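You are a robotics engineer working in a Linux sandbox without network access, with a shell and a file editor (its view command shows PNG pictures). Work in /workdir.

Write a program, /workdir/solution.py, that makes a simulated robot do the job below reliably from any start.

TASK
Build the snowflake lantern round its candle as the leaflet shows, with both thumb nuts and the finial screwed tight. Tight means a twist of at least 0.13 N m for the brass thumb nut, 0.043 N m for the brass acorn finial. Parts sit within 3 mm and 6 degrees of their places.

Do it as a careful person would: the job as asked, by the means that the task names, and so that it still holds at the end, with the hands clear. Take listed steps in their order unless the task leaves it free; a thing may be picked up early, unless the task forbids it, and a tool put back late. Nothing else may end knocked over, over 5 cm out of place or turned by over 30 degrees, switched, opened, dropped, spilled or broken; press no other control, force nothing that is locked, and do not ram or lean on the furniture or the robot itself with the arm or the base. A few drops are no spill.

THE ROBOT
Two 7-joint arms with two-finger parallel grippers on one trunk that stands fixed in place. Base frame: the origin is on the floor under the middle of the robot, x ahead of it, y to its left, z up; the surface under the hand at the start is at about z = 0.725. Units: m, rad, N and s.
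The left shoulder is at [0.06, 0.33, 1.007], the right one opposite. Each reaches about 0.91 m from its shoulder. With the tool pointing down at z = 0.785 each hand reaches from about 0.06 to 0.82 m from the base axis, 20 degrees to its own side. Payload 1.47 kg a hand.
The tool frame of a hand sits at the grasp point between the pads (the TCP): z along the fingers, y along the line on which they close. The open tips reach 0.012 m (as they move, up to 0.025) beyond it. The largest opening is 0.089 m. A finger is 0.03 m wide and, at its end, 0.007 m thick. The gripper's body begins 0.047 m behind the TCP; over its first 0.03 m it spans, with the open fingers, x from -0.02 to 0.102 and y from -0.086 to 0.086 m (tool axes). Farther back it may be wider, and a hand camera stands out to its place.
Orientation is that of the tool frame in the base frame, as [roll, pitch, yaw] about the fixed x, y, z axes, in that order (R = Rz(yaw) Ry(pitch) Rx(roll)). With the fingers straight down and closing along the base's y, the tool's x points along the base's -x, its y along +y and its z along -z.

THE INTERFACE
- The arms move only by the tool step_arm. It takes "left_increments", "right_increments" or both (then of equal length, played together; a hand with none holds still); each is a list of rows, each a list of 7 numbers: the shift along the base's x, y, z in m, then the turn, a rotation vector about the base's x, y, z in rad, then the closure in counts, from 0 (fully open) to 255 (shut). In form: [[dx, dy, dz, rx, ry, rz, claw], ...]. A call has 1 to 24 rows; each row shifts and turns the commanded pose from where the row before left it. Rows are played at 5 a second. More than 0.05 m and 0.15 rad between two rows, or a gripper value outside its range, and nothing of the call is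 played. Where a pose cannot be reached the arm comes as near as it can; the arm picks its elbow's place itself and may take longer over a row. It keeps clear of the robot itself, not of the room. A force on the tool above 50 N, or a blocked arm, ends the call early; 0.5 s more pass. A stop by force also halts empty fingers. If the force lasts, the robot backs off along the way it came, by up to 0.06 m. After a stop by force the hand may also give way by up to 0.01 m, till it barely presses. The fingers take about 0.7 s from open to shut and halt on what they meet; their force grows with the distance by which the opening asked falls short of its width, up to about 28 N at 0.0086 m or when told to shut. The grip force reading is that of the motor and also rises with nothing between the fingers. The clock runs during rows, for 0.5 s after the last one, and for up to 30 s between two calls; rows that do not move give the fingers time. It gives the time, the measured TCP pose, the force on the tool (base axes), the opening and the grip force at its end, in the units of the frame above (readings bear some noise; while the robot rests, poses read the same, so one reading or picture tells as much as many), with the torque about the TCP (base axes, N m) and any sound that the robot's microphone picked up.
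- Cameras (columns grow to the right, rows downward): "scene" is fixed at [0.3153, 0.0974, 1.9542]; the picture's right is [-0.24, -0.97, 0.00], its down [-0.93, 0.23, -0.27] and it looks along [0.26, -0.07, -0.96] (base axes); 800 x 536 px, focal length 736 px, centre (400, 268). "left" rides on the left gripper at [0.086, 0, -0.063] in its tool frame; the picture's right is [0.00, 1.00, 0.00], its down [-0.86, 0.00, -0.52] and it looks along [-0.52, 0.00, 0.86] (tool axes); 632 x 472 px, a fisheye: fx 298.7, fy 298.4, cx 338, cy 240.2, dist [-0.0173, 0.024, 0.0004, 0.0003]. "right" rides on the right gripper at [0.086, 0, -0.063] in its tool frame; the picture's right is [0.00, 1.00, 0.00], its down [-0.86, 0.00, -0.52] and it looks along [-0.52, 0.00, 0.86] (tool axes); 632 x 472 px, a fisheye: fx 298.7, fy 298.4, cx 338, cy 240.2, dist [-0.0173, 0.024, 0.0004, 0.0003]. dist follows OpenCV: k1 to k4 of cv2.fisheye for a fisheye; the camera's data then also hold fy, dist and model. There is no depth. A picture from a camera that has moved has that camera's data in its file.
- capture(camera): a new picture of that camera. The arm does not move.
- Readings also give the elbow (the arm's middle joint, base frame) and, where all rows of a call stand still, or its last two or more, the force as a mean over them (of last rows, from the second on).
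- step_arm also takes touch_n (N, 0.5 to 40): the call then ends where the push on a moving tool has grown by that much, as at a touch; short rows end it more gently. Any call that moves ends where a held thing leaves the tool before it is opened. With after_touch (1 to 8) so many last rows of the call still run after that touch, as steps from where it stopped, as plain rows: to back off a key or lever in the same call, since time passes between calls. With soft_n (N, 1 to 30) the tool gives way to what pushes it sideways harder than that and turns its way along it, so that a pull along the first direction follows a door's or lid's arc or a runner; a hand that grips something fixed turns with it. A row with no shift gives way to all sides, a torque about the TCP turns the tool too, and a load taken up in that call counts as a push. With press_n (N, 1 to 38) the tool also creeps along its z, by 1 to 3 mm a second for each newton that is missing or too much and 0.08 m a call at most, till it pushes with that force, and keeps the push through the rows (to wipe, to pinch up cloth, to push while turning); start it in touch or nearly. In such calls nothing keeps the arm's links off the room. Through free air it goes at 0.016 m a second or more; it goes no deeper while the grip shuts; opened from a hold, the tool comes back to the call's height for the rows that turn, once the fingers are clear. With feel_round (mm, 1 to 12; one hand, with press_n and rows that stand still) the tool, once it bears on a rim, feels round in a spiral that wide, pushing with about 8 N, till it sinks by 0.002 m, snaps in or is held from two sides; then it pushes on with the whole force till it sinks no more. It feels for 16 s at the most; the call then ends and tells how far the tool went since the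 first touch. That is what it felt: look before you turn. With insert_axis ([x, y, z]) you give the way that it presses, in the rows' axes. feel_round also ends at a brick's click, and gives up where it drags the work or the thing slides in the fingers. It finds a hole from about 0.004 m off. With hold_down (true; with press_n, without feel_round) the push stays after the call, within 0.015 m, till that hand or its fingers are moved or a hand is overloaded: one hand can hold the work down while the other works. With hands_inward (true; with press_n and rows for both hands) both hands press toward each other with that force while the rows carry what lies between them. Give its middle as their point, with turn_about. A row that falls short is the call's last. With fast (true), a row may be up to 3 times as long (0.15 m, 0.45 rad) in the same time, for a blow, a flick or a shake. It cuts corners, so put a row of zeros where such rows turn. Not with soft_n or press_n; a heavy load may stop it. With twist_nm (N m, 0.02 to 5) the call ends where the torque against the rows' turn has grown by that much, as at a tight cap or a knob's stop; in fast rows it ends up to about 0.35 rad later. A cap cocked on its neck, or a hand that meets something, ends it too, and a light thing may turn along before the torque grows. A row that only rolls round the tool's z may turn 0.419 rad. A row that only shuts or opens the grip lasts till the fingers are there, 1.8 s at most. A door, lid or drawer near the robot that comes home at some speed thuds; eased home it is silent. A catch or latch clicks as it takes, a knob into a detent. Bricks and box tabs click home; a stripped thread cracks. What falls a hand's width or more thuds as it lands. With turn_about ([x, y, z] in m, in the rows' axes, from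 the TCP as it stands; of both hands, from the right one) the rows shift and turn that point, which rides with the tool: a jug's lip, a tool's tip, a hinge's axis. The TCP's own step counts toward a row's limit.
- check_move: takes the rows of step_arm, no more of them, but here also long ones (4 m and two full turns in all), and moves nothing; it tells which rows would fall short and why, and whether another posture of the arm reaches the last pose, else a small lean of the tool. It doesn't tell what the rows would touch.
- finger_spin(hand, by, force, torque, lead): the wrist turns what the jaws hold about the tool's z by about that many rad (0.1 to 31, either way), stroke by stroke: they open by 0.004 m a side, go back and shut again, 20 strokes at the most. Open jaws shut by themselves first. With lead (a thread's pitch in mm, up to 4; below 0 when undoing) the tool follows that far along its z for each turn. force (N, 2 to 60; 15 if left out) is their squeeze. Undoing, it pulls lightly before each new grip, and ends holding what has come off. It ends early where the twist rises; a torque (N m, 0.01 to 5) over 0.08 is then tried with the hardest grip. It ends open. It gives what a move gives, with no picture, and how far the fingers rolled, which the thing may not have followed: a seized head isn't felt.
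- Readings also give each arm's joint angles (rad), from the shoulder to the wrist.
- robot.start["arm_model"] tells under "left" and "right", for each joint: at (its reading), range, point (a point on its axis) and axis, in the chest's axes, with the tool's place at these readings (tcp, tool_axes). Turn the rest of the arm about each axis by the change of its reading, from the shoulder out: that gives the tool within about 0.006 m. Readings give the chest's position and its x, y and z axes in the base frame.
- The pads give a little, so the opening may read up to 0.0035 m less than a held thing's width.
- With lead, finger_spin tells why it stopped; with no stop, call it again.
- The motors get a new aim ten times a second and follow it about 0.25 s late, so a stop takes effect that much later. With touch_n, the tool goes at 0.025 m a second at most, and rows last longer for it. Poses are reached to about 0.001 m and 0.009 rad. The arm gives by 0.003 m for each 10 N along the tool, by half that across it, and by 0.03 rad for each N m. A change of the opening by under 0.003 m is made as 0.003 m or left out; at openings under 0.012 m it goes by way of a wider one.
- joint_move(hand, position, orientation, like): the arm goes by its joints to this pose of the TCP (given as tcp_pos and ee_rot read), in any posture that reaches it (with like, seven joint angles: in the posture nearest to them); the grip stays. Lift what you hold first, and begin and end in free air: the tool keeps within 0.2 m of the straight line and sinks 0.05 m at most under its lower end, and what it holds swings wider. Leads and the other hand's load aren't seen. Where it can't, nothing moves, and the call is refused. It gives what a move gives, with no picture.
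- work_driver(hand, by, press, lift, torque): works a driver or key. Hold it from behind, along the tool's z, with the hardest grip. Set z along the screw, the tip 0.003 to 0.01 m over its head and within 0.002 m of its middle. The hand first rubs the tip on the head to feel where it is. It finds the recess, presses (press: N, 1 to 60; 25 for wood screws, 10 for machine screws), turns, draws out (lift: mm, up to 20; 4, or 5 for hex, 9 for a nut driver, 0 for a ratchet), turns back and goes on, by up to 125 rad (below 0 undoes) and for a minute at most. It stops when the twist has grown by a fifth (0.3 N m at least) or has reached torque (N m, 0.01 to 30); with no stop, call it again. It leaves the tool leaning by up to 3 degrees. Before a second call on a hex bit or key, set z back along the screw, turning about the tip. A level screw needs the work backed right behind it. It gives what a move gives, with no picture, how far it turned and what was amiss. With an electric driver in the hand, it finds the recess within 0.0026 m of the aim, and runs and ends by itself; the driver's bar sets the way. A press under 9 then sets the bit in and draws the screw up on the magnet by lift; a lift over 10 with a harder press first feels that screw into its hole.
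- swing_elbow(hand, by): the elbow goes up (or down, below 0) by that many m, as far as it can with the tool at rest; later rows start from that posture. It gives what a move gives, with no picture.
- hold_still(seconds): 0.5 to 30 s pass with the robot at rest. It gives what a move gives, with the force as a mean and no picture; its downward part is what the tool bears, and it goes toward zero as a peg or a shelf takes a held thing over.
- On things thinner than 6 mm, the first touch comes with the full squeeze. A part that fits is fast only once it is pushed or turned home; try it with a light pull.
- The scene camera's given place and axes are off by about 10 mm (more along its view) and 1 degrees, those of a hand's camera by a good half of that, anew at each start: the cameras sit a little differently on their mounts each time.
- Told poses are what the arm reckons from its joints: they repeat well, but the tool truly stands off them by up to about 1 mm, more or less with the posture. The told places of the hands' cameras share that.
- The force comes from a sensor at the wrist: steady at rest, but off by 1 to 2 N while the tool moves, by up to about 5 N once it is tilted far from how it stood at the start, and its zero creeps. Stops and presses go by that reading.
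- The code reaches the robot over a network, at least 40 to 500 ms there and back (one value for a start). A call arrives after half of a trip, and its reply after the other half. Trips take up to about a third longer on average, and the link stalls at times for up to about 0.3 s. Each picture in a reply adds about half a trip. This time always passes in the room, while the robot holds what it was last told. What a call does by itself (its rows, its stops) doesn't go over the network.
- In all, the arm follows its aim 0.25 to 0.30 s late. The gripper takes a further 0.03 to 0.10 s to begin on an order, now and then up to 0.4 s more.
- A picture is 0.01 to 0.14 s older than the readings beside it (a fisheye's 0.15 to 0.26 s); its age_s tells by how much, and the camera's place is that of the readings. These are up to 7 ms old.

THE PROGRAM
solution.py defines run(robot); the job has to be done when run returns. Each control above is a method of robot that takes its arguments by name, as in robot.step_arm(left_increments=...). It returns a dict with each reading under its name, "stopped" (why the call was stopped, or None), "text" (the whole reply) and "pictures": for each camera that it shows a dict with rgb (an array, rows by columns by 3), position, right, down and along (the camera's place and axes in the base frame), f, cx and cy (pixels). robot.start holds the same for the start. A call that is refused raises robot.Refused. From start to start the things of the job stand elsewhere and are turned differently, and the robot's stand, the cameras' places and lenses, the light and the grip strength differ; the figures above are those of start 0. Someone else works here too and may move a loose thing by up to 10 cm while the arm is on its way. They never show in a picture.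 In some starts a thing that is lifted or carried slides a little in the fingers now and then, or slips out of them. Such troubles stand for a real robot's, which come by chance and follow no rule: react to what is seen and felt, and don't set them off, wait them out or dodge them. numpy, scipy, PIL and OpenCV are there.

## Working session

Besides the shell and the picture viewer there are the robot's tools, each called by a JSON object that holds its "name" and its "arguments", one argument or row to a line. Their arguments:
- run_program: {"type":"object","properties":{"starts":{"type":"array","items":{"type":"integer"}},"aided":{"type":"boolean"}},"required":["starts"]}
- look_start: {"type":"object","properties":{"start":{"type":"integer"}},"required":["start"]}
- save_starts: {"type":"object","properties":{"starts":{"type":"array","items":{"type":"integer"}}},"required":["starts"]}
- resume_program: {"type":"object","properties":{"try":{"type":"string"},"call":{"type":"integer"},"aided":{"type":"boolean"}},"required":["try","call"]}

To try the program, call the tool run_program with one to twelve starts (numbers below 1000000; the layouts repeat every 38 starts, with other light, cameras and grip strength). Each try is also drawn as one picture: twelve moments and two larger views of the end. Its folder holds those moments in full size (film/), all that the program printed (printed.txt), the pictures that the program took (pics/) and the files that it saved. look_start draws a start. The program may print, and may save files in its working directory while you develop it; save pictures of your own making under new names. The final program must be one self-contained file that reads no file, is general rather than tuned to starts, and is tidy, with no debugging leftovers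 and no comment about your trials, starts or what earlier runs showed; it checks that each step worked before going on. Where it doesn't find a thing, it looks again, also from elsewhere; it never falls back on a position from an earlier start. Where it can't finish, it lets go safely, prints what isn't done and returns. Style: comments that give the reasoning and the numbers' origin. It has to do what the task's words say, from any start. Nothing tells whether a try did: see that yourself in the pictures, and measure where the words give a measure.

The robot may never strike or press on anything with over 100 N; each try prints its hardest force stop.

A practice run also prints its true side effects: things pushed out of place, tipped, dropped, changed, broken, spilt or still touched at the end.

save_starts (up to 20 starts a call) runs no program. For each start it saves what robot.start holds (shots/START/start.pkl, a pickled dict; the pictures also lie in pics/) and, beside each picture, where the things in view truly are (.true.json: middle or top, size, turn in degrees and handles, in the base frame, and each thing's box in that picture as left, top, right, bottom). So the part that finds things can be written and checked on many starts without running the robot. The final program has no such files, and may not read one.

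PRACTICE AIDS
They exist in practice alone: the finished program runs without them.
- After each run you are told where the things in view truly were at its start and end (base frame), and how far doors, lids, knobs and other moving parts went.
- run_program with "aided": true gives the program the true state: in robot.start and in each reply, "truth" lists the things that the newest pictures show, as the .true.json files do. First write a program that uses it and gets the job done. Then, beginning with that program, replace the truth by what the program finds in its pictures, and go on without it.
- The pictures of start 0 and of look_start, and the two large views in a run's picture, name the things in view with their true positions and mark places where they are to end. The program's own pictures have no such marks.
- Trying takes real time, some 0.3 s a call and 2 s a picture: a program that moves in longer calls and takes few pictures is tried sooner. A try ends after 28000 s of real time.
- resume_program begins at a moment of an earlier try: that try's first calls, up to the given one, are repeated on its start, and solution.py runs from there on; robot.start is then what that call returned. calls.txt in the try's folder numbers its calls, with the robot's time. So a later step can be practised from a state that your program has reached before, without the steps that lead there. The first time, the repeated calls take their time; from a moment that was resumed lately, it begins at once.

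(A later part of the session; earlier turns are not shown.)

{"name": "run_program", "arguments": {
  "starts": [27],
  "aided": true
}}

```text
start 27: the program ran to its end; ended at 132 s after 113 calls; force stops 0; side effects: none; picture: runs/005_start27/film.png
truly, at the start (base frame, m): red lantern frame middle [0.462, 0.001, 0.81], turned -155.0 degrees; cream church candle middle [0.648, -0.204, 0.772], turned 117.0 degrees; snowflake pane middle [0.574, 0.183, 0.793], turned -90.0 degrees; snowflake pane middle [0.622, 0.183, 0.793], turned -90.0 degrees; snowflake pane middle [0.666, 0.182, 0.793], turned -90.0 degrees; snowflake pane middle [0.714, 0.182, 0.793], turned -90.0 degrees; red top rim middle [0.707, -0.404, 0.731], turned 75.0 degrees; green lantern roof middle [0.69, 0.341, 0.761], turned -1.0 degrees; brass thumb nut middle [0.708, -0.049, 0.732], turned 71.0 degrees; brass thumb nut middle [0.383, -0.138, 0.732], turned 155.0 degrees; brass acorn finial middle [0.424, 0.154, 0.737], turned -165.0 degrees
truly, at the end (base frame, m): red lantern frame middle [0.462, 0.001, 0.81], turned -155.0 degrees; cream church candle middle [0.648, -0.204, 0.772], turned 117.0 degrees; snowflake pane middle [0.574, 0.183, 0.793], turned -90.0 degrees; snowflake pane middle [0.622, 0.183, 0.793], turned -90.0 degrees; snowflake pane middle [0.666, 0.182, 0.793], turned -90.0 degrees; snowflake pane middle [0.714, 0.182, 0.793], turned -90.0 degrees; red top rim middle [0.707, -0.404, 0.731], turned 75.0 degrees; green lantern roof middle [0.69, 0.341, 0.761], turned -1.0 degrees; brass thumb nut middle [0.708, -0.049, 0.732], turned 71.0 degrees; brass thumb nut middle [0.383, -0.138, 0.732], turned 155.0 degrees; brass acorn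 finial middle [0.424, 0.154, 0.737], turned -165.0 degrees
4, 1.466, 2.122, 1.361, -1.574, 2.128, -1.646]
off left [-0.0007  0.0014  0.0019] time_s: 85.6
left_tcp_pos: [0.4613, 0.0024, 1.0019]
left_ee_rot: [-3.14, -0.002, -3.14]
left_ft_force: [0.1, -0.4, 0.4]
left_wrist_torque: [0.06, 0.01, 0.0]
left_opening: 0.0889
left_grasp_force: 0.0
left_joint angles: [-1.457, -1.353, 1.127, 1.66, 1.293, 1.983, 3.06]
left_elbow: [0.0749, 0.0451, 1.
left 0 [-1.457, -1.354, 1.131, 1.658, 1.297, 1.979, 3.063]
left 0 [-1.599, -1.422, 1.269, 1.583, 1.414, 1.869, 3.058]
left 0 [-1.52, -1.468, 1.241, 1.794, 1.386, 1.862, 2.927]
off left [-0.0004  0.0368 -0.0007] time_s: 95.3
left_tcp_pos: [0.5016, -0.0122, 0.9193]
left_ee_rot: [3.136, 0.002, 3.137]
left_ft_force: [-0.1, 0.1, -0.4]
left_wrist_torque: [-0.01, -0.01, 0.0]
left_opening: 0.0889
left_grasp_force: 0.2
left_joint angles: [-1.597, -1.634, 1.1, 1.637, 1.602, 2.04, 3.065]
left_elbow: [0.1139, 0.037, 1
left 0 [-1.597, -1.634, 1.1, 1.637, 1.602, 2.04, 3.065]
off left [ 0.042  -0.0057 -0.0047] time_s: 99.0
left_tcp_pos: [0.444, -0.0047, 0.9253]
left_ee_rot: [-3.14, 0.29, 3.135]
left_ft_force: [-0.4, -0.2, 0.2]
left_wrist_torque: [0.03, -0.05, 0.02]
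left_opening: 0.0889
left_grasp_force: 0.2
left_joint angles: [-1.243, -1.855, 1.044, 2.072, 1.62, 1.874, 3.06]
left_elbow: [0.0098, 0.0421, 0
left 0 [-1.243, -1.855, 1.044, 2.072, 1.62, 1.874, 3.06]
off left [ 0.122  -0.0057  0.0653] time_s: 101.5
left_tcp_pos: [0.444, -0.0047, 0.9253]
left_ee_rot: [-3.14, 0.291, 3.135]
left_ft_force: [-0.4, -0.3, 0.3]
left_wrist_torque: [0.03, -0.05, 0.01]
left_opening: 0.0889
left_grasp_force: 0.1
left_joint angles: [-1.243, -1.855, 1.044, 2.072, 1.62, 1.874, 3.06]
left_elbow: [0.0098, 0.0421,
left 0 [-1.243, -1.855, 1.044, 2.072, 1.62, 1.874, 3.06]
left 0 [-1.489, -1.525, 1.066, 1.723, 1.438, 2.059, 3.025]
left -0.8 [-1.536, -1.538, 1.162, 1.62, 1.515, 1.974, 2.313]
left -1.57 [-1.452, -1.545, 1.155, 1.679, 1.496, 1.981, 1.555]
left -2.3 [-1.377, -1.536, 1.114, 1.759, 1.438, 2.007, 0.81]
left -3.0 [-1.309, -1.553, 1.145, 1.894, 1.414, 1.969, 0.045]
left -1.57 [-1.51, -1.456, 1.042, 1.658, 1.389, 2.08, 1.464]
off left [-0.0126 -0.0043  0.    ] time_s: 127.1
left_tcp_pos: [0.5449, 0.0263, 1.0]
left_ee_rot: [-3.138, 0.002, -3.105]
left_ft_force: [-0.2, -0.4, 0.1]
left_wrist_torque: [0.06, -0.04, 0.0]
left_opening: 0.0889
left_grasp_force: 0.2
left_joint angles: [-1.787, -1.433, 1.066, 1.417, 1.503, 2.086, 3.061]
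left_elbow: [0.1668, 0.0599,
left 0.3 [-1.787, -1.433, 1.066, 1.419, 1.501, 2.086, 3.06]
```

```bash
cd /workdir; grep -v -E "^(left_|chest|right_)" runs/005_start27/printed.txt | cut -c1-700 | head -56
```

```text
arr 7.3 [0.4496, -0.199, 0.9995] [-3.14, -0.002, -3.141] [-0.3, 0.1, 0.0]
still 9.1 [0.45, -0.2007, 0.9996] [3.141, 0.0, 3.14] [-0.2, 0.1, -0.1]
still 10.0 [0.45, -0.2006, 0.9996] [3.141, 0.0, 3.14] [-0.1, 0.1, -0.1]
still 11.0 [0.45, -0.2006, 0.9996] [3.141, 0.0, -3.141] [-0.3, 0.1, 0.0]
[0.0003, 0, 0] 11.9 [0.45, -0.2006, 0.9996] [3.141, 0.0, 3.14] [-0.1, 0.0, -0.1]
[0.0003, 0, 0] 12.9 [0.45, -0.2006, 0.9996] [3.141, 0.0, -3.141] [-0.1, 0.1, 0.0]
[0.0003, 0, 0] 13.9 [0.4507, -0.2012, 0.9997] [3.141, 0.0, -3.141] [-0.1, 0.1, -0.1]
[0.0003, 0, 0] 14.9 [0.4507, -0.2012, 0.9997] [3.141, 0.0, -3.141] [-0.1, 0.1, 0.0]
[0.0003, 0, 0] 15.8 [0.451, -0.2001, 0.9994] [3.141, 0.0, -3.141] [-0.3, 0.0, 0.0]
[-0.0003, 0, 0] 16.8 [0.4511, -0.2002, 0.9995] [3.141, 0.0, -3.141] [-0.2, 0.1, 0.0]
[-0.0003, 0, 0] 17.8 [0.4509, -0.2012, 0.9997] [3.141, 0.0, 3.14] [-0.3, 0.1, -0.1]
[-0.0003, 0, 0] 18.7 [0.4508, -0.2011, 0.9996] [3.141, 0.0, 3.14] [-0.3, 0.1, 0.0]
[-0.0003, 0, 0] 19.7 [0.4499, -0.2005, 0.9996] [3.141, 0.0, 3.14] [-0.1, 0.1, 0.1]
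[-0.0003, 0, 0] 20.7 [0.4499, -0.2005, 0.9996] [3.141, 0.0, -3.141] [-0.1, 0.1, -0.1]
[0, 0.0003, 0] 21.7 [0.4499, -0.2005, 0.9996] [3.141, 0.0, 3.14] [-0.1, 0.0, 0.0]
[0, 0.0003, 0] 22.6 [0.4499, -0.2005, 0.9996] [3.141, 0.0, 3.14] [-0.2, 0.1, 0.0]
[0, 0.0003, 0] 23.6 [0.4495, -0.1991, 0.9995] [3.141, 0.0, -3.141] [-0.2, 0.0, 0.0]
[0, 0.0003, 0] 24.6 [0.4496, -0.1993, 0.9995] [3.141, 0.0, 3.14] [-0.2, -0.1, -0.1]
[0, -0.0003, 0] 25.6 [0.4496, -0.1993, 0.9995] [3.141, 0.0, 3.14] [-0.2, 0.0, -0.1]
[0, -0.0003, 0] 26.5 [0.4498, -0.2009, 0.9995] [3.141, 0.0, 3.14] [-0.1, 0.1, 0.0]
[0, -0.0003, 0] 27.5 [0.4497, -0.2007, 0.9995] [3.141, 0.0, -3.141] [-0.1, 0.2, 0.2]
[0, -0.0003, 0] 28.5 [0.4497, -0.2008, 0.9995] [3.141, 0.0, 3.14] [-0.1, 0.1, 0.1]
0.003 29.4 [0.4497, -0.2008, 0.9995] [3.141, 0.0, 3.14] [-0.2, 0.2, 0.1]
0.003 30.5 [0.4497, -0.2008, 0.9995] [3.141, 0.0, -3.133] [-0.2, 0.0, 0.1]
0.003 31.4 [0.4497, -0.2008, 0.9995] [3.141, 0.0, -3.135] [-0.2, 0.1, -0.1]
0.003 32.4 [0.4497, -0.2008, 0.9995] [3.141, 0.0, -3.135] [-0.2, 0.0, 0.1]
-0.003 33.4 [0.4497, -0.2008, 0.9995] [3.141, 0.0, -3.135] [-0.2, 0.1, 0.0]
-0.003 34.4 [0.4497, -0.2008, 0.9995] [3.141, 0.0, -3.135] [-0.2, 0.0, 0.0]
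-0.003 35.4 [0.4497, -0.2008, 0.9995] [3.141, 0.0, -3.135] [-0.3, 0.0, -0.1]
-0.003 36.3 [0.4497, -0.2008, 0.9995] [3.141, 0.0, 3.14] [-0.3, 0.0, 0.0]
{'stopped': None, 'text': 'right hand would fall short: row 1, 3 (row 1: joint 7 at its end (1 is at the shoulder); short by 0.001 m and 0.157 rad; no clear posture reaches the last pose from here)', 'right hand would fall short': 'row 1, 3 (row 1: joint 7 at its end (1 is at the shoulder); short by 0.001 m and 0.157 rad; no clear posture reaches the last pose from here)', 'truth': [{'name': 'red lantern frame', 'centre': [0.462, 0.001, 0.81], 'size': [0.148, 0.148, 0.17], 'yaw': -155.0, 'tilt': 0, 'foot_top_z': [0.725, 0.895]}, {'name': 'cream church candle', 'centre': [0.648, -0.204, 0.772], 'size': [0.05, 0.05, 0.095], 'yaw': 117.0, 'tilt': 0, 'foot_top_z': [0.725, 0.82]}, {'name': 'snowf
right 0 [1.386, 0.206, -0.766, 1.756, 0.15, 1.239, -2.56]
right 0 [1.206, 0.445, -0.703, 1.676, 0.312, 1.136, -2.724]
right 0 [1.26, 0.513, -0.684, 1.611, 0.347, 1.143, -2.648]
right 0 [1.283, 0.302, -0.785, 1.899, 0.246, 1.04, -2.747]
right 0 [1.573, -0.131, -0.677, 2.37, -0.77, 0.689, -1.695]
right 0 [1.602, -0.056, -0.433, 2.581, -1.333, 0.775, -0.885]
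right 0 [1.44, 0.234, -0.824, 1.829, 0.19, 1.155, -2.587]
right -0.8 [0.124, 0.412, 0.675, 1.71, -0.284, 1.122, -3.056]
off right [ 0.0071 -0.0038  0.0008] time_s: 65.4
right -1.57 [-0.192, 1.567, 2.005, 1.663, -1.524, 2.002, -3.061]
off right [ 0.0323  0.0075 -0.0201] time_s: 67.9
right -2.3 [-0.192, 1.567, 2.005, 1.663, -1.524, 2.002, -3.061]
off right [ 0.0452  0.0317 -0.0001] time_s: 70.5
right -3.0 [-0.192, 1.567, 2.005, 1.663, -1.524, 2.002, -3.061]
off right [ 0.0054  0.0369 -0.0689] time_s: 73.0
right -1.57 [-0.168, 1.613, 2.053, 1.662, -1.571, 2.054, -3.06]
right 0.3 [-0.194, 1.466, 2.122, 1.361, -1.574, 2.128, -1.646]
off left [-0.0007  0.0014  0.0019] time_s: 85.6
left 0 [-1.457, -1.354, 1.131, 1.658, 1.297, 1.979, 3.063]
left 0 [-1.599, -1.422, 1.269, 1.583, 1.414, 1.869, 3.058]
left 0 [-1.52, -1.468, 1.241, 1.794, 1.386, 1.862, 2.927]
off left [-0.0004  0.0368 -0.0007] time_s: 95.3
left 0 [-1.597, -1.634, 1.1, 1.637, 1.602, 2.04, 3.065]
off left [ 0.042  -0.0057 -0.0047] time_s: 99.0
left 0 [-1.243, -1.855, 1.044, 2.072, 1.62, 1.874, 3.06]
```

View /workdir/runs/005_start27/film.png

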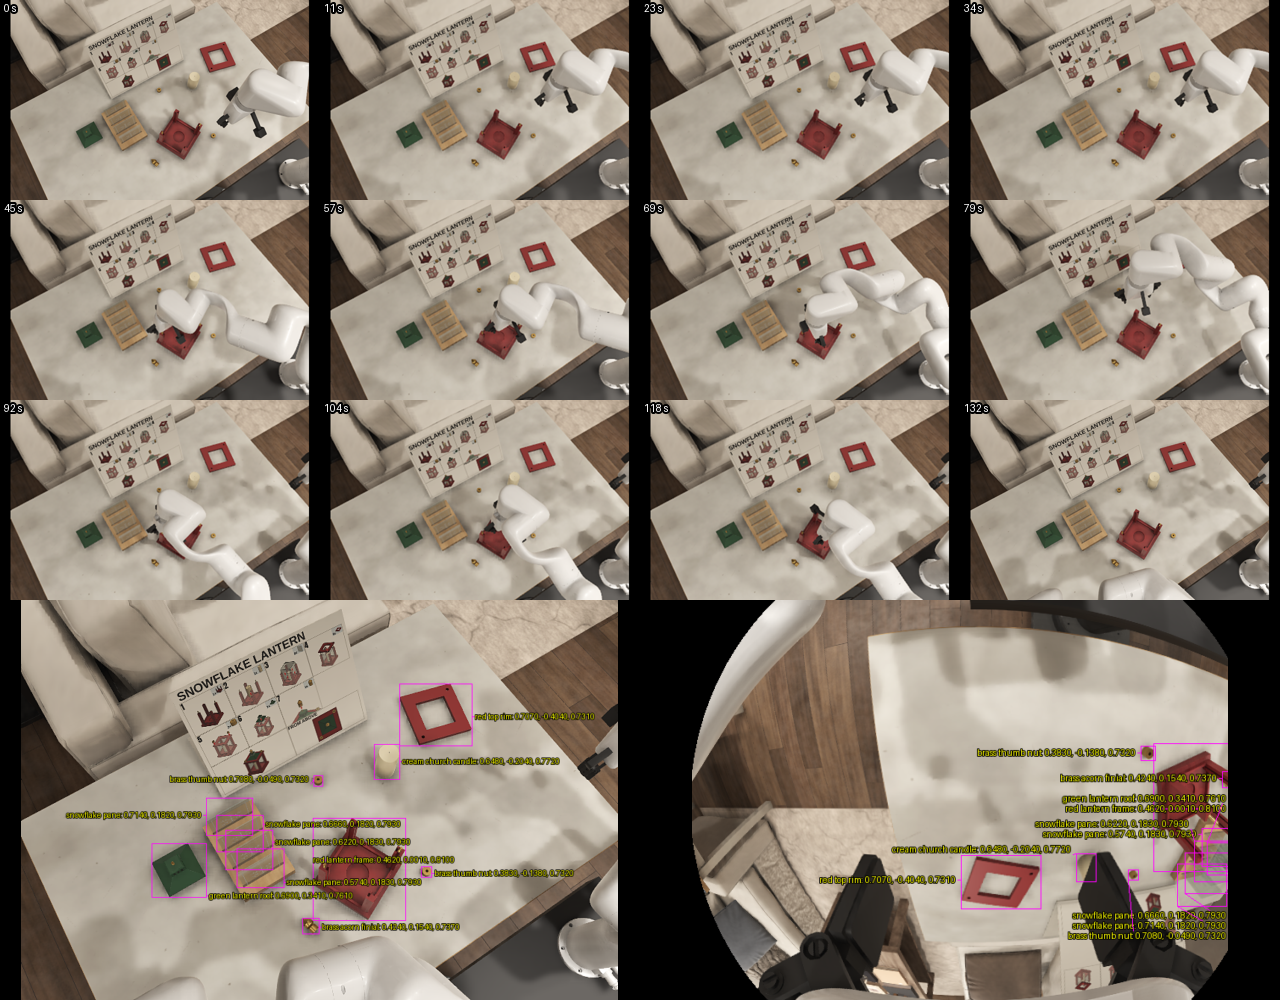

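```bash
cd /workdir; cat > dev/sh.py <<'E'
import cv2,numpy as np,pickle,sys
# sh.py run out cols scale crop idx...
S=pickle.load(open(f'runs/{sys.argv[1]}/shots.pkl','rb'))
out,cols,sc,crop=sys.argv[2],int(sys.argv[3]),float(sys.argv[4]),sys.argv[5]
ims=[]
for a in sys.argv[6:] or map(str,range(len(S))):
    i,*cr=a.split(':'); c=cr[0] if cr else crop
    im=S[int(i)]['pic']['rgb'][...,::-1].copy()
    if c!='-':
        x0,y0,x1,y1=map(int,c.split(',')); im=im[y0:y1,x0:x1]
    if 'gam' in out: im=(255*(im/255.)**.6).astype('u1')
    im=cv2.resize(im,None,fx=sc,fy=sc,interpolation=cv2.INTER_CUBIC if sc>1 else cv2.INTER_AREA)
    cv2.putText(im,f"{i} {S[int(i)]['tag']}",(5,15),0,.5,(0,255,255),1); ims.append(im)
H=max(i.shape[0] for i in ims);W=max(i.shape[1] for i in ims)
ims=[cv2.copyMakeBorder(i,0,H-i.shape[0],0,W-i.shape[1],0) for i in ims]
while len(ims)%cols: ims.append(ims[0]*0)
cv2.imwrite('view/'+out,np.vstack([np.hstack(ims[i:i+cols]) for i in range(0,len(ims),cols)]),[1,90])
E
python3 dev/sh.py 005_start27 a.jpg 3 1 - 1 2 3 5 7 21
```

```text
(no output)
```

View /workdir/view/a.jpg

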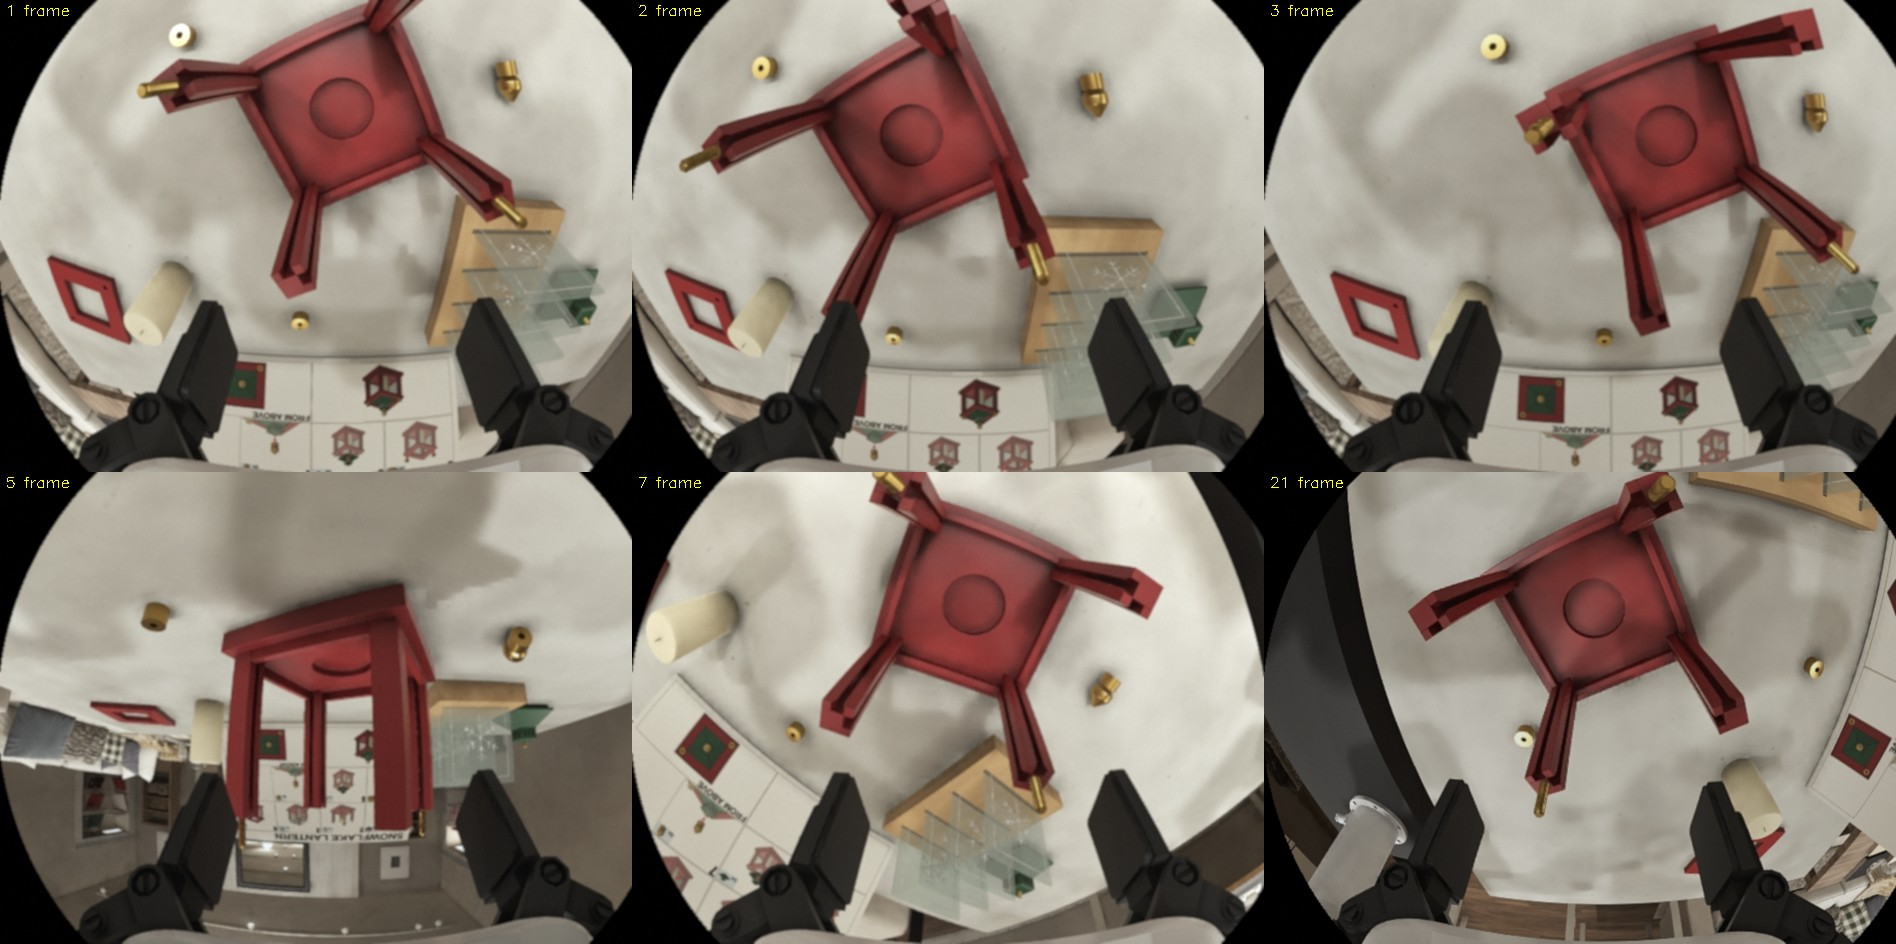

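```bash
cd /workdir; python3 dev/sh.py 005_start27 gam.jpg 4 4.5 - 3:230,70,330,170 3:480,0,580,100 3:340,250,440,350 1:130,40,230,140 7:450,60,550,160 21:340,0,440,100 5:340,100,440,200 5:350,280,450,380
```

```text
(no output)
```

View /workdir/view/gam.jpg

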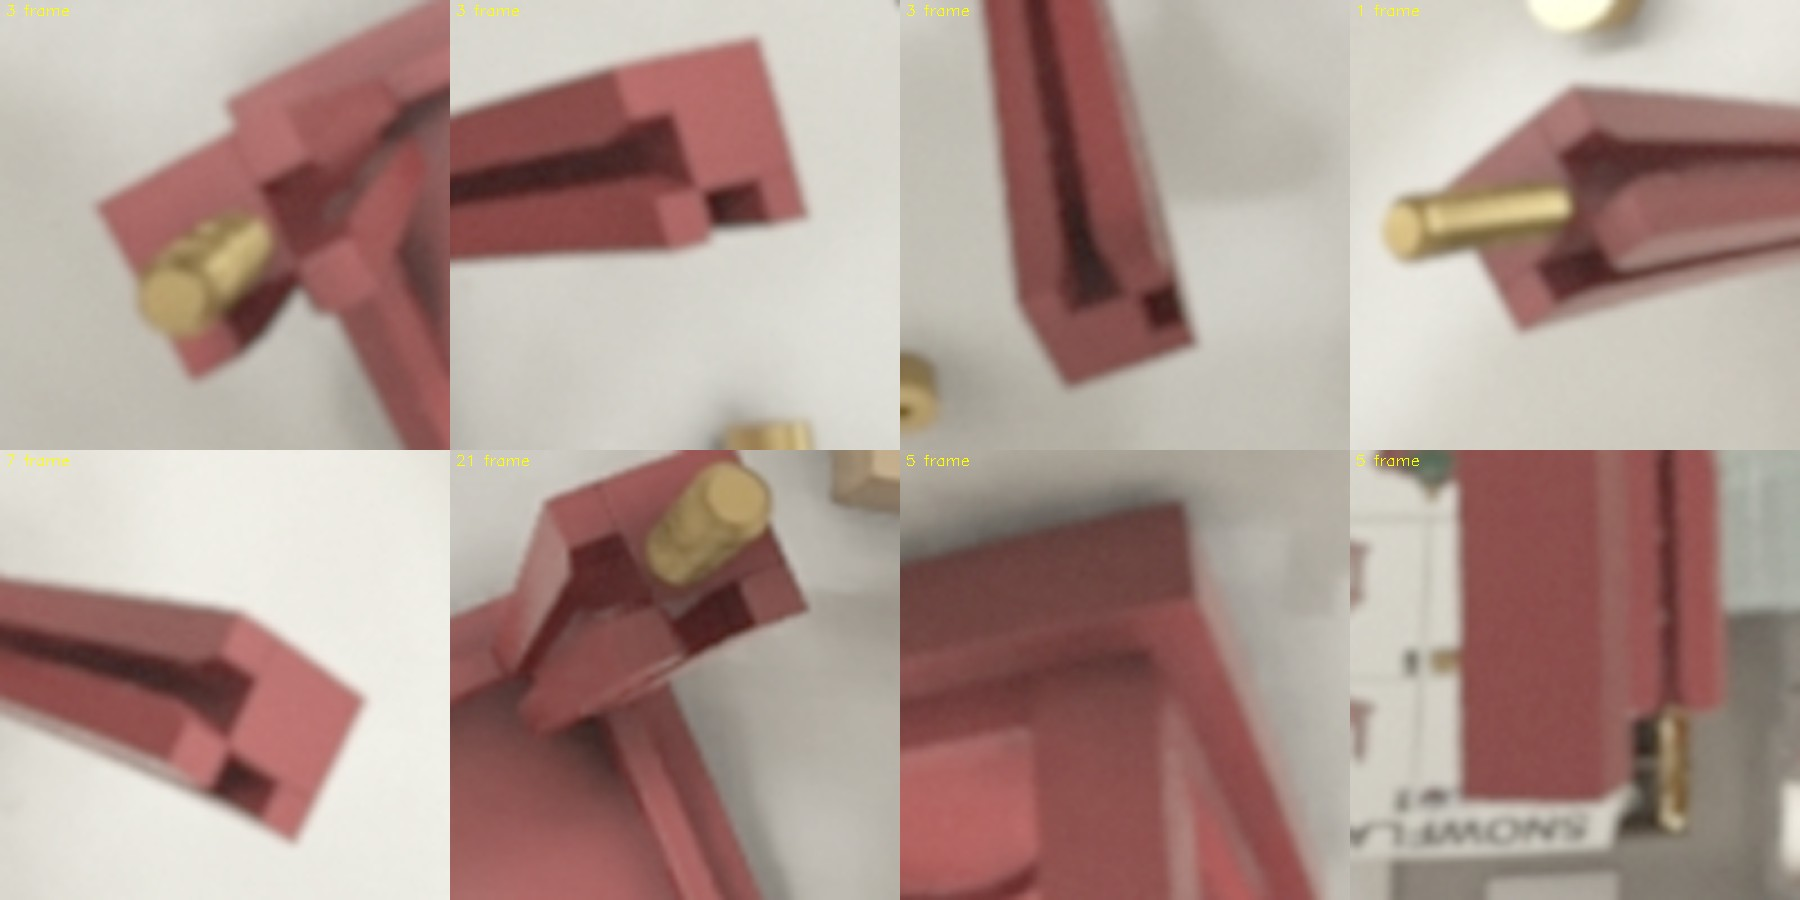

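```bash
cd /workdir; mkdir -p src; cat > src/10_geom.py <<'E'
import cv2
import numpy as np
from scipy import ndimage
from scipy.spatial.transform import Rotation

MM = 1e-3
UP = np.array([0., 0., 1.])


# ---------------------------------------------------------------- poses (4 x 4 matrices)

def unit(v):
    return v / np.maximum(np.linalg.norm(v, axis=-1, keepdims=True), 1e-12)


def wrap(angle, period=2 * np.pi):
    return (angle + period / 2) % period - period / 2


def rotation(vector):
    return Rotation.from_rotvec(np.asarray(vector, float)).as_matrix()


def rotvec(R):
    return Rotation.from_matrix(R[:3, :3]).as_rotvec()


def pose(p=(0, 0, 0), R=None):
    T = np.eye(4)
    T[:3, 3] = p
    if R is not None:
        T[:3, :3] = R
    return T


def upright(x, y, z, yaw=0.):
    return pose((x, y, z), rotation(yaw * UP))


def nudge(d):
    """The pose of a shift d[:3] and a turn d[3:]."""
    return pose(d[:3], rotation(d[3:]))


def inv(T):
    return pose(-T[:3, :3].T @ T[:3, 3], T[:3, :3].T)


def apply(T, points):
    return np.asarray(points, float) @ T[:3, :3].T + T[:3, 3]


def shifted(T, d):
    return pose(T[:3, 3] + d, T[:3, :3])


def yaw_of(T):
    return np.arctan2(T[1, 0], T[0, 0])


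def tilt_of(T):
    return np.arccos(np.clip(abs(T[2, 2]), 0, 1))


def heading(angle):
    return np.array([np.cos(angle), np.sin(angle), 0.])


# ---------------------------------------------------------------- shapes

def box(x0, x1, y0, y1, z0, z1):
    """A convex solid is a pair of like polygons, bottom and top. Sizes are given in mm."""
    ring = [(x0, y0), (x1, y0), (x1, y1), (x0, y1)]
    return np.array([[(x, y, z) for x, y in ring] for z in (z0, z1)], float) * MM


def lathe(profile, at=(0, 0), sides=20):
    """Solids of a (radius, height) profile in mm; with four sides the radius is the half width."""
    a = (np.arange(sides) + .5) * 2 * np.pi / sides
    grow = 2 ** .5 if sides == 4 else 2 / (1 + np.cos(np.pi / sides))
    rings = [np.c_[at[0] + r * grow * np.cos(a), at[1] + r * grow * np.sin(a), np.full(sides, z)] * MM
             for r, z in profile]
    return [np.array(pair) for pair in zip(rings, rings[1:]) if pair[1][0, 2] > pair[0][0, 2]]


def fourfold(*solids):
    return [s @ rotation(k * np.pi / 2 * UP).T for k in range(4) for s in solids]


class Shape:
    """A union of convex solids, with points strewn along their edges."""

    def __init__(self, solids, spacing=3 * MM, counts=None):
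        self.solids, self.planes, edges = solids, [], []
        for low, top in solids:
            k, middle = len(low), (low.mean(0) + top.mean(0)) / 2
            faces = [(low[i], np.cross(top[(i + 1) % k] - low[i], top[i] - low[(i + 1) % k])) for i in range(k)]
            faces += [(ring[0], np.cross(ring[1] - ring[0], ring[2] - ring[1])) for ring in (low, top)]
            normals = [unit(n) * np.sign(n @ (p - middle)) for p, n in faces]
            self.planes.append(np.array([[*n, n @ p] for n, (p, _) in zip(normals, faces)]))
            for i in range(k):
                j = (i + 1) % k
                edges += [(low[i], low[j], normals[i], normals[k]), (top[i], top[j], normals[i], normals[k + 1]),
                          (low[j], top[j], normals[i], normals[j])]
        a, b, n1, n2 = map(np.array, zip(*edges))
        if counts is None:
            counts = np.maximum(1, np.round(np.linalg.norm(b - a, axis=1) / spacing)).astype(int)
        self.counts = counts
        e = np.repeat(np.arange(len(a)), counts)
        t = np.concatenate([(np.arange(n) + .5) / n for n in counts])
        self.points = a[e] + t[:, None] * (b - a)[e]
        self.along, self.n1, self.n2 = unit(b - a)[e], n1[e], n2[e]

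    def depth(self, eye, points):
        """Where the rays from eye through the points first meet the shape (1 = at the point, inf = never)."""
        rays, first = points - eye, np.full(len(points), np.inf)
        for planes in self.planes:
            speed = rays @ planes[:, :3].T
            t = (planes[:, 3] - planes[:, :3] @ eye) / np.where(abs(speed) < 1e-12, 1e-12, speed)
            enter, leave = np.where(speed < 0, t, -np.inf).max(1), np.where(speed >= 0, t, np.inf).min(1)
            first = np.where((enter < leave) & (leave > 0), np.minimum(first, enter), first)
        return first

    def outline(self, eye):
        """The points that stand against the background as seen from eye, and the way out at each."""
        rays = self.points - eye
        i = np.flatnonzero((rays * self.n1).sum(1) * (rays * self.n2).sum(1) < 0)
        out = unit(np.cross(self.along[i], rays[i]))
        out *= np.sign((out * (self.n1[i] + self.n2[i])).sum(1))[:, None]
        pixel = np.linalg.norm(rays[i], axis=1, keepdims=True) / 300
        free = np.ones(len(i), bool)
        for gap in (.5, 3.):
            free &= np.isinf(self.depth(eye, self.points[i] + gap * pixel * out))
        return i[free], out[free]


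E
cat > dev/vis0.py <<'E'
exec(open('/workdir/src/10_geom.py').read())
import pickle
MOUNT=None
def told_cam(p):
    R=np.c_[p['right'],p['down'],p['along']]; u,_,vt=np.linalg.svd(R); return pose(p['position'],u@vt)
def proj(p,q,df=0,dk=0):
    r=np.hypot(q[...,0],q[...,1]); th=np.arctan2(r,q[...,2]); k=p['dist']
    s=th*(1+(k[0]+dk)*th**2+k[1]*th**4+k[2]*th**6+k[3]*th**8)/np.maximum(r,1e-12)*(1+df)
    return np.stack([p['cx']+p['f']*s*q[...,0],p['cy']+p['fy']*s*q[...,1]],-1)
def samp(im,uv):
    sh=uv.shape[:-1]; uv=uv.reshape(-1,2)
    return ndimage.map_coordinates(im,[uv[:,1],uv[:,0]],order=1,mode='nearest').reshape(sh)
E
cat > dev/t1.py <<'E'
exec(open('dev/vis0.py').read())
S=pickle.load(open('runs/005_start27/shots.pkl','rb'))
for h in ('right','left'):
    M=[inv(pose(s['p'],Rotation.from_euler('xyz',s['e']).as_matrix()))@told_cam(s['pic']) for s in S if s['h']==h]
    print(h,np.round(np.mean(M,0),5),np.std(M,0).max())
print(S[0]['keys'])
for st in (0,1,2,3,4,5):
  d=pickle.load(open(f'shots/{st}/start.pkl','rb'))
  for h in ('right','left'):
    M=inv(pose(d[h+'_tcp_pos'],Rotation.from_euler('xyz',d[h+'_ee_rot']).as_matrix()))@told_cam(d['pictures'][h]); print(st,h,M[:3,3].round(4),M[:3,2].round(4),M[:3,0].round(4))
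im=S[3]['pic']['rgb'].astype(int)
print(im[5:20,530].T); print(im[340,105:125].T)
E
python3 dev/t1.py
```

```text
right [[-8.6000e-04 -8.5609e-01 -5.1682e-01  8.6250e-02]
 [ 1.0000e+00 -5.6000e-04 -7.3000e-04  3.8000e-04]
 [ 3.3000e-04 -5.1682e-01  8.5609e-01 -6.4140e-02]
 [ 0.0000e+00  0.0000e+00  0.0000e+00  1.0000e+00]] 0.0007207005548560503
left [[-1.3000e-03 -8.5581e-01 -5.1729e-01  8.5930e-02]
 [ 1.0000e+00 -9.0000e-04 -1.0200e-03  4.4000e-04]
 [ 4.1000e-04 -5.1729e-01  8.5581e-01 -6.2300e-02]
 [ 0.0000e+00  0.0000e+00  0.0000e+00  1.0000e+00]] 0.0008789348587693402
['stopped', 'text', 'taken', 'truth', 'pictures']
0 right [ 0.0869  0.0001 -0.0643] [-0.5179 -0.0018  0.8554] [-0.0014  1.      0.0012]
0 left [ 0.0864  0.0005 -0.0627] [-0.5178 -0.001   0.8555] [-1.e-03  1.e+00  6.e-04]
1 right [ 0.0857  0.0005 -0.0638] [-5.179e-01  2.000e-04  8.554e-01] [1.4e-03 1.0e+00 7.0e-04]
1 left [ 0.0856 -0.0008 -0.0626] [-0.5166  0.0013  0.8562] [2.9e-03 1.0e+00 3.0e-04]
2 right [ 0.0866  0.0001 -0.0639] [-5.17e-01  6.00e-04  8.56e-01] [ 9.e-04  1.e+00 -2.e-04]
2 left [ 0.0856  0.0003 -0.0625] [-5.176e-01 -3.000e-04  8.556e-01] [5.e-04 1.e+00 6.e-04]
3 right [ 0.0862  0.0007 -0.0639] [-5.166e-01  2.000e-04  8.562e-01] [-0.0013  1.     -0.001 ]
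3 left [ 0.0853 -0.0004 -0.0625] [-0.5166  0.0019  0.8562] [ 6.0e-04  1.0e+00 -1.9e-03]
4 right [ 0.0881  0.     -0.0623] [-5.156e-01  6.000e-04  8.568e-01] [-0.0016  1.     -0.0017]
4 left [ 0.0863 -0.0003 -0.0627] [-5.157e-01  6.000e-04  8.568e-01] [-0.0015  1.     -0.0016]
5 right [ 0.0866 -0.     -0.0641] [-5.173e-01  8.000e-04  8.558e-01] [ 7.e-04  1.e+00 -5.e-04]
5 left [ 0.0858  0.0006 -0.0626] [-0.5164  0.0019  0.8564] [ 0.001   1.     -0.0016]
[[197 197 196 196 197 189 169 147 140 144 145 146 146 148 146]
 [195 195 194 192 189 171 133  90  68  63  62  62  62  63  62]
 [183 183 182 180 178 160 125  85  64  60  59  60  60  61  61]]
[[130 132 134 135 136 137 138 137 136 137 137 135 136 135 132 128 124 121
  113 106]
 [ 58  56  55  54  54  55  56  55  54  55  55  54  56  56  56  54  53  53
   49  45]
 [ 54  52  52  51  51  52  52  52  51  52  52  52  53  54  54  52  51  52
   47  43]]
```

```bash
cd /workdir; cat > dev/t1.py <<'E'
exec(open('dev/vis0.py').read())
S=pickle.load(open('runs/005_start27/shots.pkl','rb'))
M0=pose((.086,0,-.063),np.array([[0,-.8562,-.5166],[1,0,0],[0,-.5166,.8562]]))
for s in S:
    T=pose(s['p'],Rotation.from_euler('xyz',s['e']).as_matrix()); C=told_cam(s['pic']); D=C@inv(M0)
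    print(s['h'],((inv(T)@C)[:3,3]*1000).round(1),(rotvec(inv(T)@D)*1000).round(1),((D-T)[:3,3]*1000).round(1),np.round(s['e'],1),s['q'][6])
E
python3 dev/t1.py
```

```text
right [ 86.5   0.5 -64.1] [ 0.2 -0.9  0.9] [-0.4  0.5  1.2] [ 3.1  0.  -3.1] -2.56
right [ 86.7   0.4 -64. ] [ 0.2 -1.2  0.9] [-0.6  0.3  1.1] [ 3.1  0.  -3.1] -2.724
right [ 86.8   0.4 -64.3] [ 0.2 -0.9  0.9] [-0.7  0.4  1.4] [ 3.1  0.  -3.1] -2.648
right [ 86.9   0.2 -64.2] [ 0.4 -0.9  1.4] [-0.8  0.1  1.3] [ 3.1  0.  -3.1] -2.747
right [ 86.    0.3 -64.4] [0.7 0.4 1.6] [-0.7  0.1  1.2] [ 3.1  0.5 -3.1] -1.695
right [ 85.9   0.5 -64.4] [1.4 0.3 0.6] [-0.9  0.3  1. ] [-3.1  0.8 -3.1] -0.885
right [ 86.4   0.4 -63.9] [ 1.8 -0.6  1.7] [-0.4  0.2  1. ] [3.1 0.  3.1] -2.587
right [ 86.2   0.7 -64. ] [-0.5 -0.3  2. ] [-0.5  0.2  1.1] [-3.1 -0.  -2.3] -3.056
right [ 85.8   0.4 -64.2] [0.2 0.2 0.5] [-0.3  0.2  1.2] [ 3.1  0.  -1.7] -3.061
right [ 85.8   0.4 -64.2] [0.1 0.2 0.4] [-0.4  0.2  1.2] [ 3.1  0.  -1.7] -3.061
right [ 85.8   0.4 -64.2] [0.1 0.2 0.4] [-0.4  0.2  1.2] [ 3.1  0.  -1.7] -3.061
right [ 85.7   0.3 -63.7] [-0.   0.6  0.4] [-0.3  0.3  0.7] [ 3.1  0.  -1.7] -3.06
right [ 86.7  -0.2 -64.2] [-0.4 -0.3 -0.6] [-0.7  0.1  1.3] [ 3.1 -0.   2.8] -1.646
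left [ 85.4   0.2 -61.9] [ 0.6 -0.8  1.5] [ 0.6  0.1 -1. ] [-3.1 -0.  -3.1] 3.063
left [ 85.3   0.4 -62.5] [ 0.9 -0.8  1. ] [ 0.7  0.3 -0.4] [-3.1 -0.  -3.1] 3.058
left [ 85.3   0.4 -62.2] [ 0.4 -1.4  1.1] [ 0.8  0.3 -0.7] [ 3.1  0.  -3.1] 2.927
left [ 85.4   0.5 -62.1] [ 1.1 -1.4  1.8] [ 0.7  0.2 -0.8] [3.1 0.  3.1] 3.065
left [ 85.8   0.4 -62.2] [ 1.5 -0.8  0.6] [ 0.5  0.3 -0.6] [-3.1  0.3  3.1] 3.06
left [ 85.8   0.4 -62.2] [ 1.6 -0.8  0.6] [ 0.5  0.3 -0.6] [-3.1  0.3  3.1] 3.06
left [ 85.4   0.3 -62.6] [-0.4  0.   1.1] [ 0.6  0.2 -0.4] [-3.1  0.   3.1] 3.025
left [ 86.1   1.  -62.3] [ 0.7 -1.8  1.6] [ 0.6  0.6 -0.6] [3.1 0.  2.3] 2.313
left [ 86.6   0.9 -62.4] [ 0.7 -1.   2. ] [ 0.7  0.5 -0.5] [-3.1  0.   1.6] 1.555
left [ 87.1   0.6 -62.3] [-1.3 -1.3  2.1] [ 1.1  0.4 -0.6] [ 3.1 -0.   0.8] 0.81
left [ 87.1  -0.4 -62.5] [-1.3 -0.2  0.7] [ 1.   0.5 -0.5] [3.1 0.  0.1] 0.045
left [ 86.6   0.7 -62.4] [ 0.4 -0.2  1.3] [ 0.6  0.6 -0.6] [3.1 0.  1.6] 1.464
left [ 85.3   0.3 -62.3] [0.4 0.4 1.6] [ 0.7  0.2 -0.7] [-3.1  0.  -3.1] 3.06
```

```bash
cd /workdir; cat >> dev/vis0.py <<'E'
from scipy.optimize import least_squares
M0=pose((.086,0,-.063),np.array([[0,-.8562,-.5166],[1,0,0],[0,-.5166,.8562]])); u_,_,v_=np.linalg.svd(M0[:3,:3]); M0[:3,:3]=u_@v_
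def tool_of(s): return pose(s['p'],Rotation.from_euler('xyz',s['e']).as_matrix())
def match(pic,shape,TC,cls,lum,rng,thr,mask=None):
    """TC: object->camera"""
    i,out=shape.outline(inv(TC)[:3,3]); P=shape.points[i]
    uv=proj(pic,apply(TC,P)); t=unit(proj(pic,apply(TC,P+1e-4*shape.along[i]))-uv)
    n=np.c_[-t[:,1],t[:,0]]; n*=np.sign((n*(proj(pic,apply(TC,P+1e-4*out))-uv)).sum(1))[:,None]
    s=np.arange(-rng-3,rng+3.01,.5)
    g=uv[:,None,None]+s[None,:,None,None]*n[:,None,None]+np.array([-1,0,1])[None,None,:,None]*t[:,None,None]
    C=samp(cls,g).mean(2); Lm=samp(lum,g).mean(2)
    sc=C[:,:-12]-C[:,12:]; sc2=C[:,3:-9]-C[:,9:-3]
    k=np.argmax(np.minimum(sc,2*sc2)+sc2,1); a=np.arange(len(k)); good=sc[a,k]>thr
    d=abs(Lm[:,2:]-Lm[:,:-2])  # centred at index+1
    w=np.stack([d[a,k+5+j] for j in range(-4,5)],1); w2=np.maximum(w-.5*w.max(1,keepdims=True),0)
    off=s[k+6]+.5*(w2*np.arange(-4,5)).sum(1)/(w2.sum(1)+1e-9)
    good&=(w.max(1)>8)&(uv[:,0]>4)&(uv[:,0]<628)&(uv[:,1]>4)&(uv[:,1]<468)&(np.hypot(uv[:,0]-338,uv[:,1]-240)<325)
    if mask is not None: good&=samp(mask,uv)<.01
    return i[good],(uv+off[:,None]*n)[good],n[good],len(i)
FM=np.zeros((472,632),'f4'); cv2.fillPoly(FM,[np.array([(190,275),(240,275),(255,370),(200,420),(480,420),(435,370),(445,275),(500,275),(631,440),(631,471),(40,471)])],1)
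def overlay(pic,shape,TC,sc=2,all_edges=False):
    im=cv2.resize(pic['rgb'][...,::-1].copy(),None,fx=sc,fy=sc,interpolation=cv2.INTER_CUBIC)
    eye=inv(TC)[:3,3]
    i=np.flatnonzero(shape.depth(eye,shape.points)>.998) if all_edges else shape.outline(eye)[0]
    for u,v in proj(pic,apply(TC,shape.points[i])): cv2.circle(im,(int(round((u+.5)*sc-.5)),int(round((v+.5)*sc-.5))),1 if sc>3 else 0,(0,255,0),-1)
    return im
E
cat > dev/ba1.py <<'E'
exec(open('dev/vis0.py').read())
import sys
S=pickle.load(open('runs/005_start27/shots.pkl','rb')); S=[s for k,s in enumerate(S) if k not in (9,10,18)]
names='B hb a b zt rail0 rail1 hr s r zs lip'.split()
g=np.array([74,20,66,48,145,52,62,28,58,3,170,60.])
def solids(g):
    B,hb,a,b,zt,r0,r1,hr,s,r,zs,lip=g
    return [box(-B,B,-B,B,0,hb)]+fourfold(box(b,a,b,a,hb,zt),box(r0,r1,-b,b,hb,hr))+lathe([(r,zt),(r,zs)],(s*SG,s),12)+lathe([(r,zt),(r,zs)],(-s*SG,-s),12)
SG=1
for s in S:
    im=s['pic']['rgb'].astype('f4'); s['cls']=(im[...,0]-im[...,2])/(im.sum(2)+40); s['lum']=im[...,2]
def run(mode,free_each=False):
    global g
    x=np.zeros(6+12+3); T0=upright(.462,.001,.725,np.radians(-155))
    def TC(s,x):
        C=told_cam(s['pic']) if mode=='cam' else tool_of(s)@M0
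        return inv(C@nudge(x[6:12] if s['h']=='right' else x[12:18]))@T0@nudge(x[:6])
    for it,rng in enumerate([14,14,8,8,5,3,3,2]):
        sh=Shape(solids(g)); ms=[match(s['pic'],sh,TC(s,x),s['cls'],s['lum'],rng,.07,FM) for s in S]
        dP=np.array([(Shape(solids(g+.01*np.eye(len(g))[k]),counts=sh.counts).points-sh.points)/.01 for k in range(len(g))])
        def res(z):
            P=sh.points+np.tensordot(z[21:]*1000,dP,1)
            return np.concatenate([((proj(s['pic'],apply(TC(s,z),P[m[0]]),z[18],z[19])-m[1])*m[2]).sum(1)+z[20]*100 for s,m in zip(S,ms)]+[z[21:]*(3e4 if it<2 else 100),z[18:20]*(1e5 if it<4 else 0),z[20:21]*(1e5 if it<4 else 0)])
        o=least_squares(res,np.r_[x,g*0],loss='cauchy',f_scale=max(.3,rng/6),x_scale=.001,max_nfev=15); x=o.x[:21]; g=g+o.x[21:]*1000
    print(mode,'med',np.median(abs(o.fun)),'n',len(o.fun)); print((x[:18]*1000).reshape(3,6).round(2),x[18:]); print(dict(zip(names,g.round(2).tolist())))
    k=0
    print([round(float(np.median(abs(o.fun[a:b]))),2) for a,b in zip(np.cumsum([0]+[len(m[0]) for m in ms]),np.cumsum([len(m[0]) for m in ms]))])
    return [TC(s,x) for s in S],x
for SG in (int(sys.argv[1]),):
    run('tool'); T,x=run('cam')
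sh=Shape(solids(g),.001)
cv2.imwrite('view/a.jpg',np.hstack([overlay(S[k]['pic'],sh,T[k],2,True)[:700,200:1200] for k in (3,5)]),[1,92])
pickle.dump((S,T,g,x),open('dev/ba1.pkl','wb'))
E
time python3 dev/ba1.py 1
```

```text
tool med 0.21390208229683388 n 9286
[[-0.49 -0.3   2.88 -1.05  0.49 -4.1 ]
 [-4.66  3.26  2.41  9.52  9.88  5.91]
 [ 6.89 -2.44 -3.41  0.03  2.61 -0.16]] [ 0.00073459 -0.00359438 -0.00424906]
{'B': 74.01, 'hb': 17.36, 'a': 64.93, 'b': 47.02, 'zt': 143.71, 'rail0': 52.0, 'rail1': 66.63, 'hr': 26.17, 's': 55.89, 'r': 3.01, 'zs': 166.51, 'lip': 60.0}
[0.13, 0.15, 0.21, 0.18, 0.15, 0.23, 0.4, 0.18, 0.3, 0.49, 0.26, 0.16, 0.15, 0.15, 0.18, 0.19, 0.23, 0.21, 0.23, 0.33, 0.21, 0.15, 0.34]
cam med 0.2353052728201792 n 9280
[[-1.26 -0.25  3.66 -0.92 -0.04 -3.95]
 [-4.75  4.13  3.78 11.64 10.73  5.47]
 [ 6.85 -1.85 -4.35  0.66  3.51 -1.1 ]] [ 0.00122224 -0.00315356 -0.00535242]
{'B': 74.17, 'hb': 16.69, 'a': 65.08, 'b': 47.03, 'zt': 143.11, 'rail0': 52.0, 'rail1': 65.44, 'hr': 26.87, 's': 55.97, 'r': 3.08, 'zs': 165.9, 'lip': 60.0}
[0.16, 0.16, 0.19, 0.17, 0.29, 0.24, 0.21, 0.9, 1.34, 1.33, 0.41, 0.17, 0.12, 0.24, 0.19, 0.21, 0.2, 0.24, 0.24, 0.25, 0.17, 0.2, 0.17]
real	0m16.718s
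user	0m25.762s
sys	0m0.514s
```

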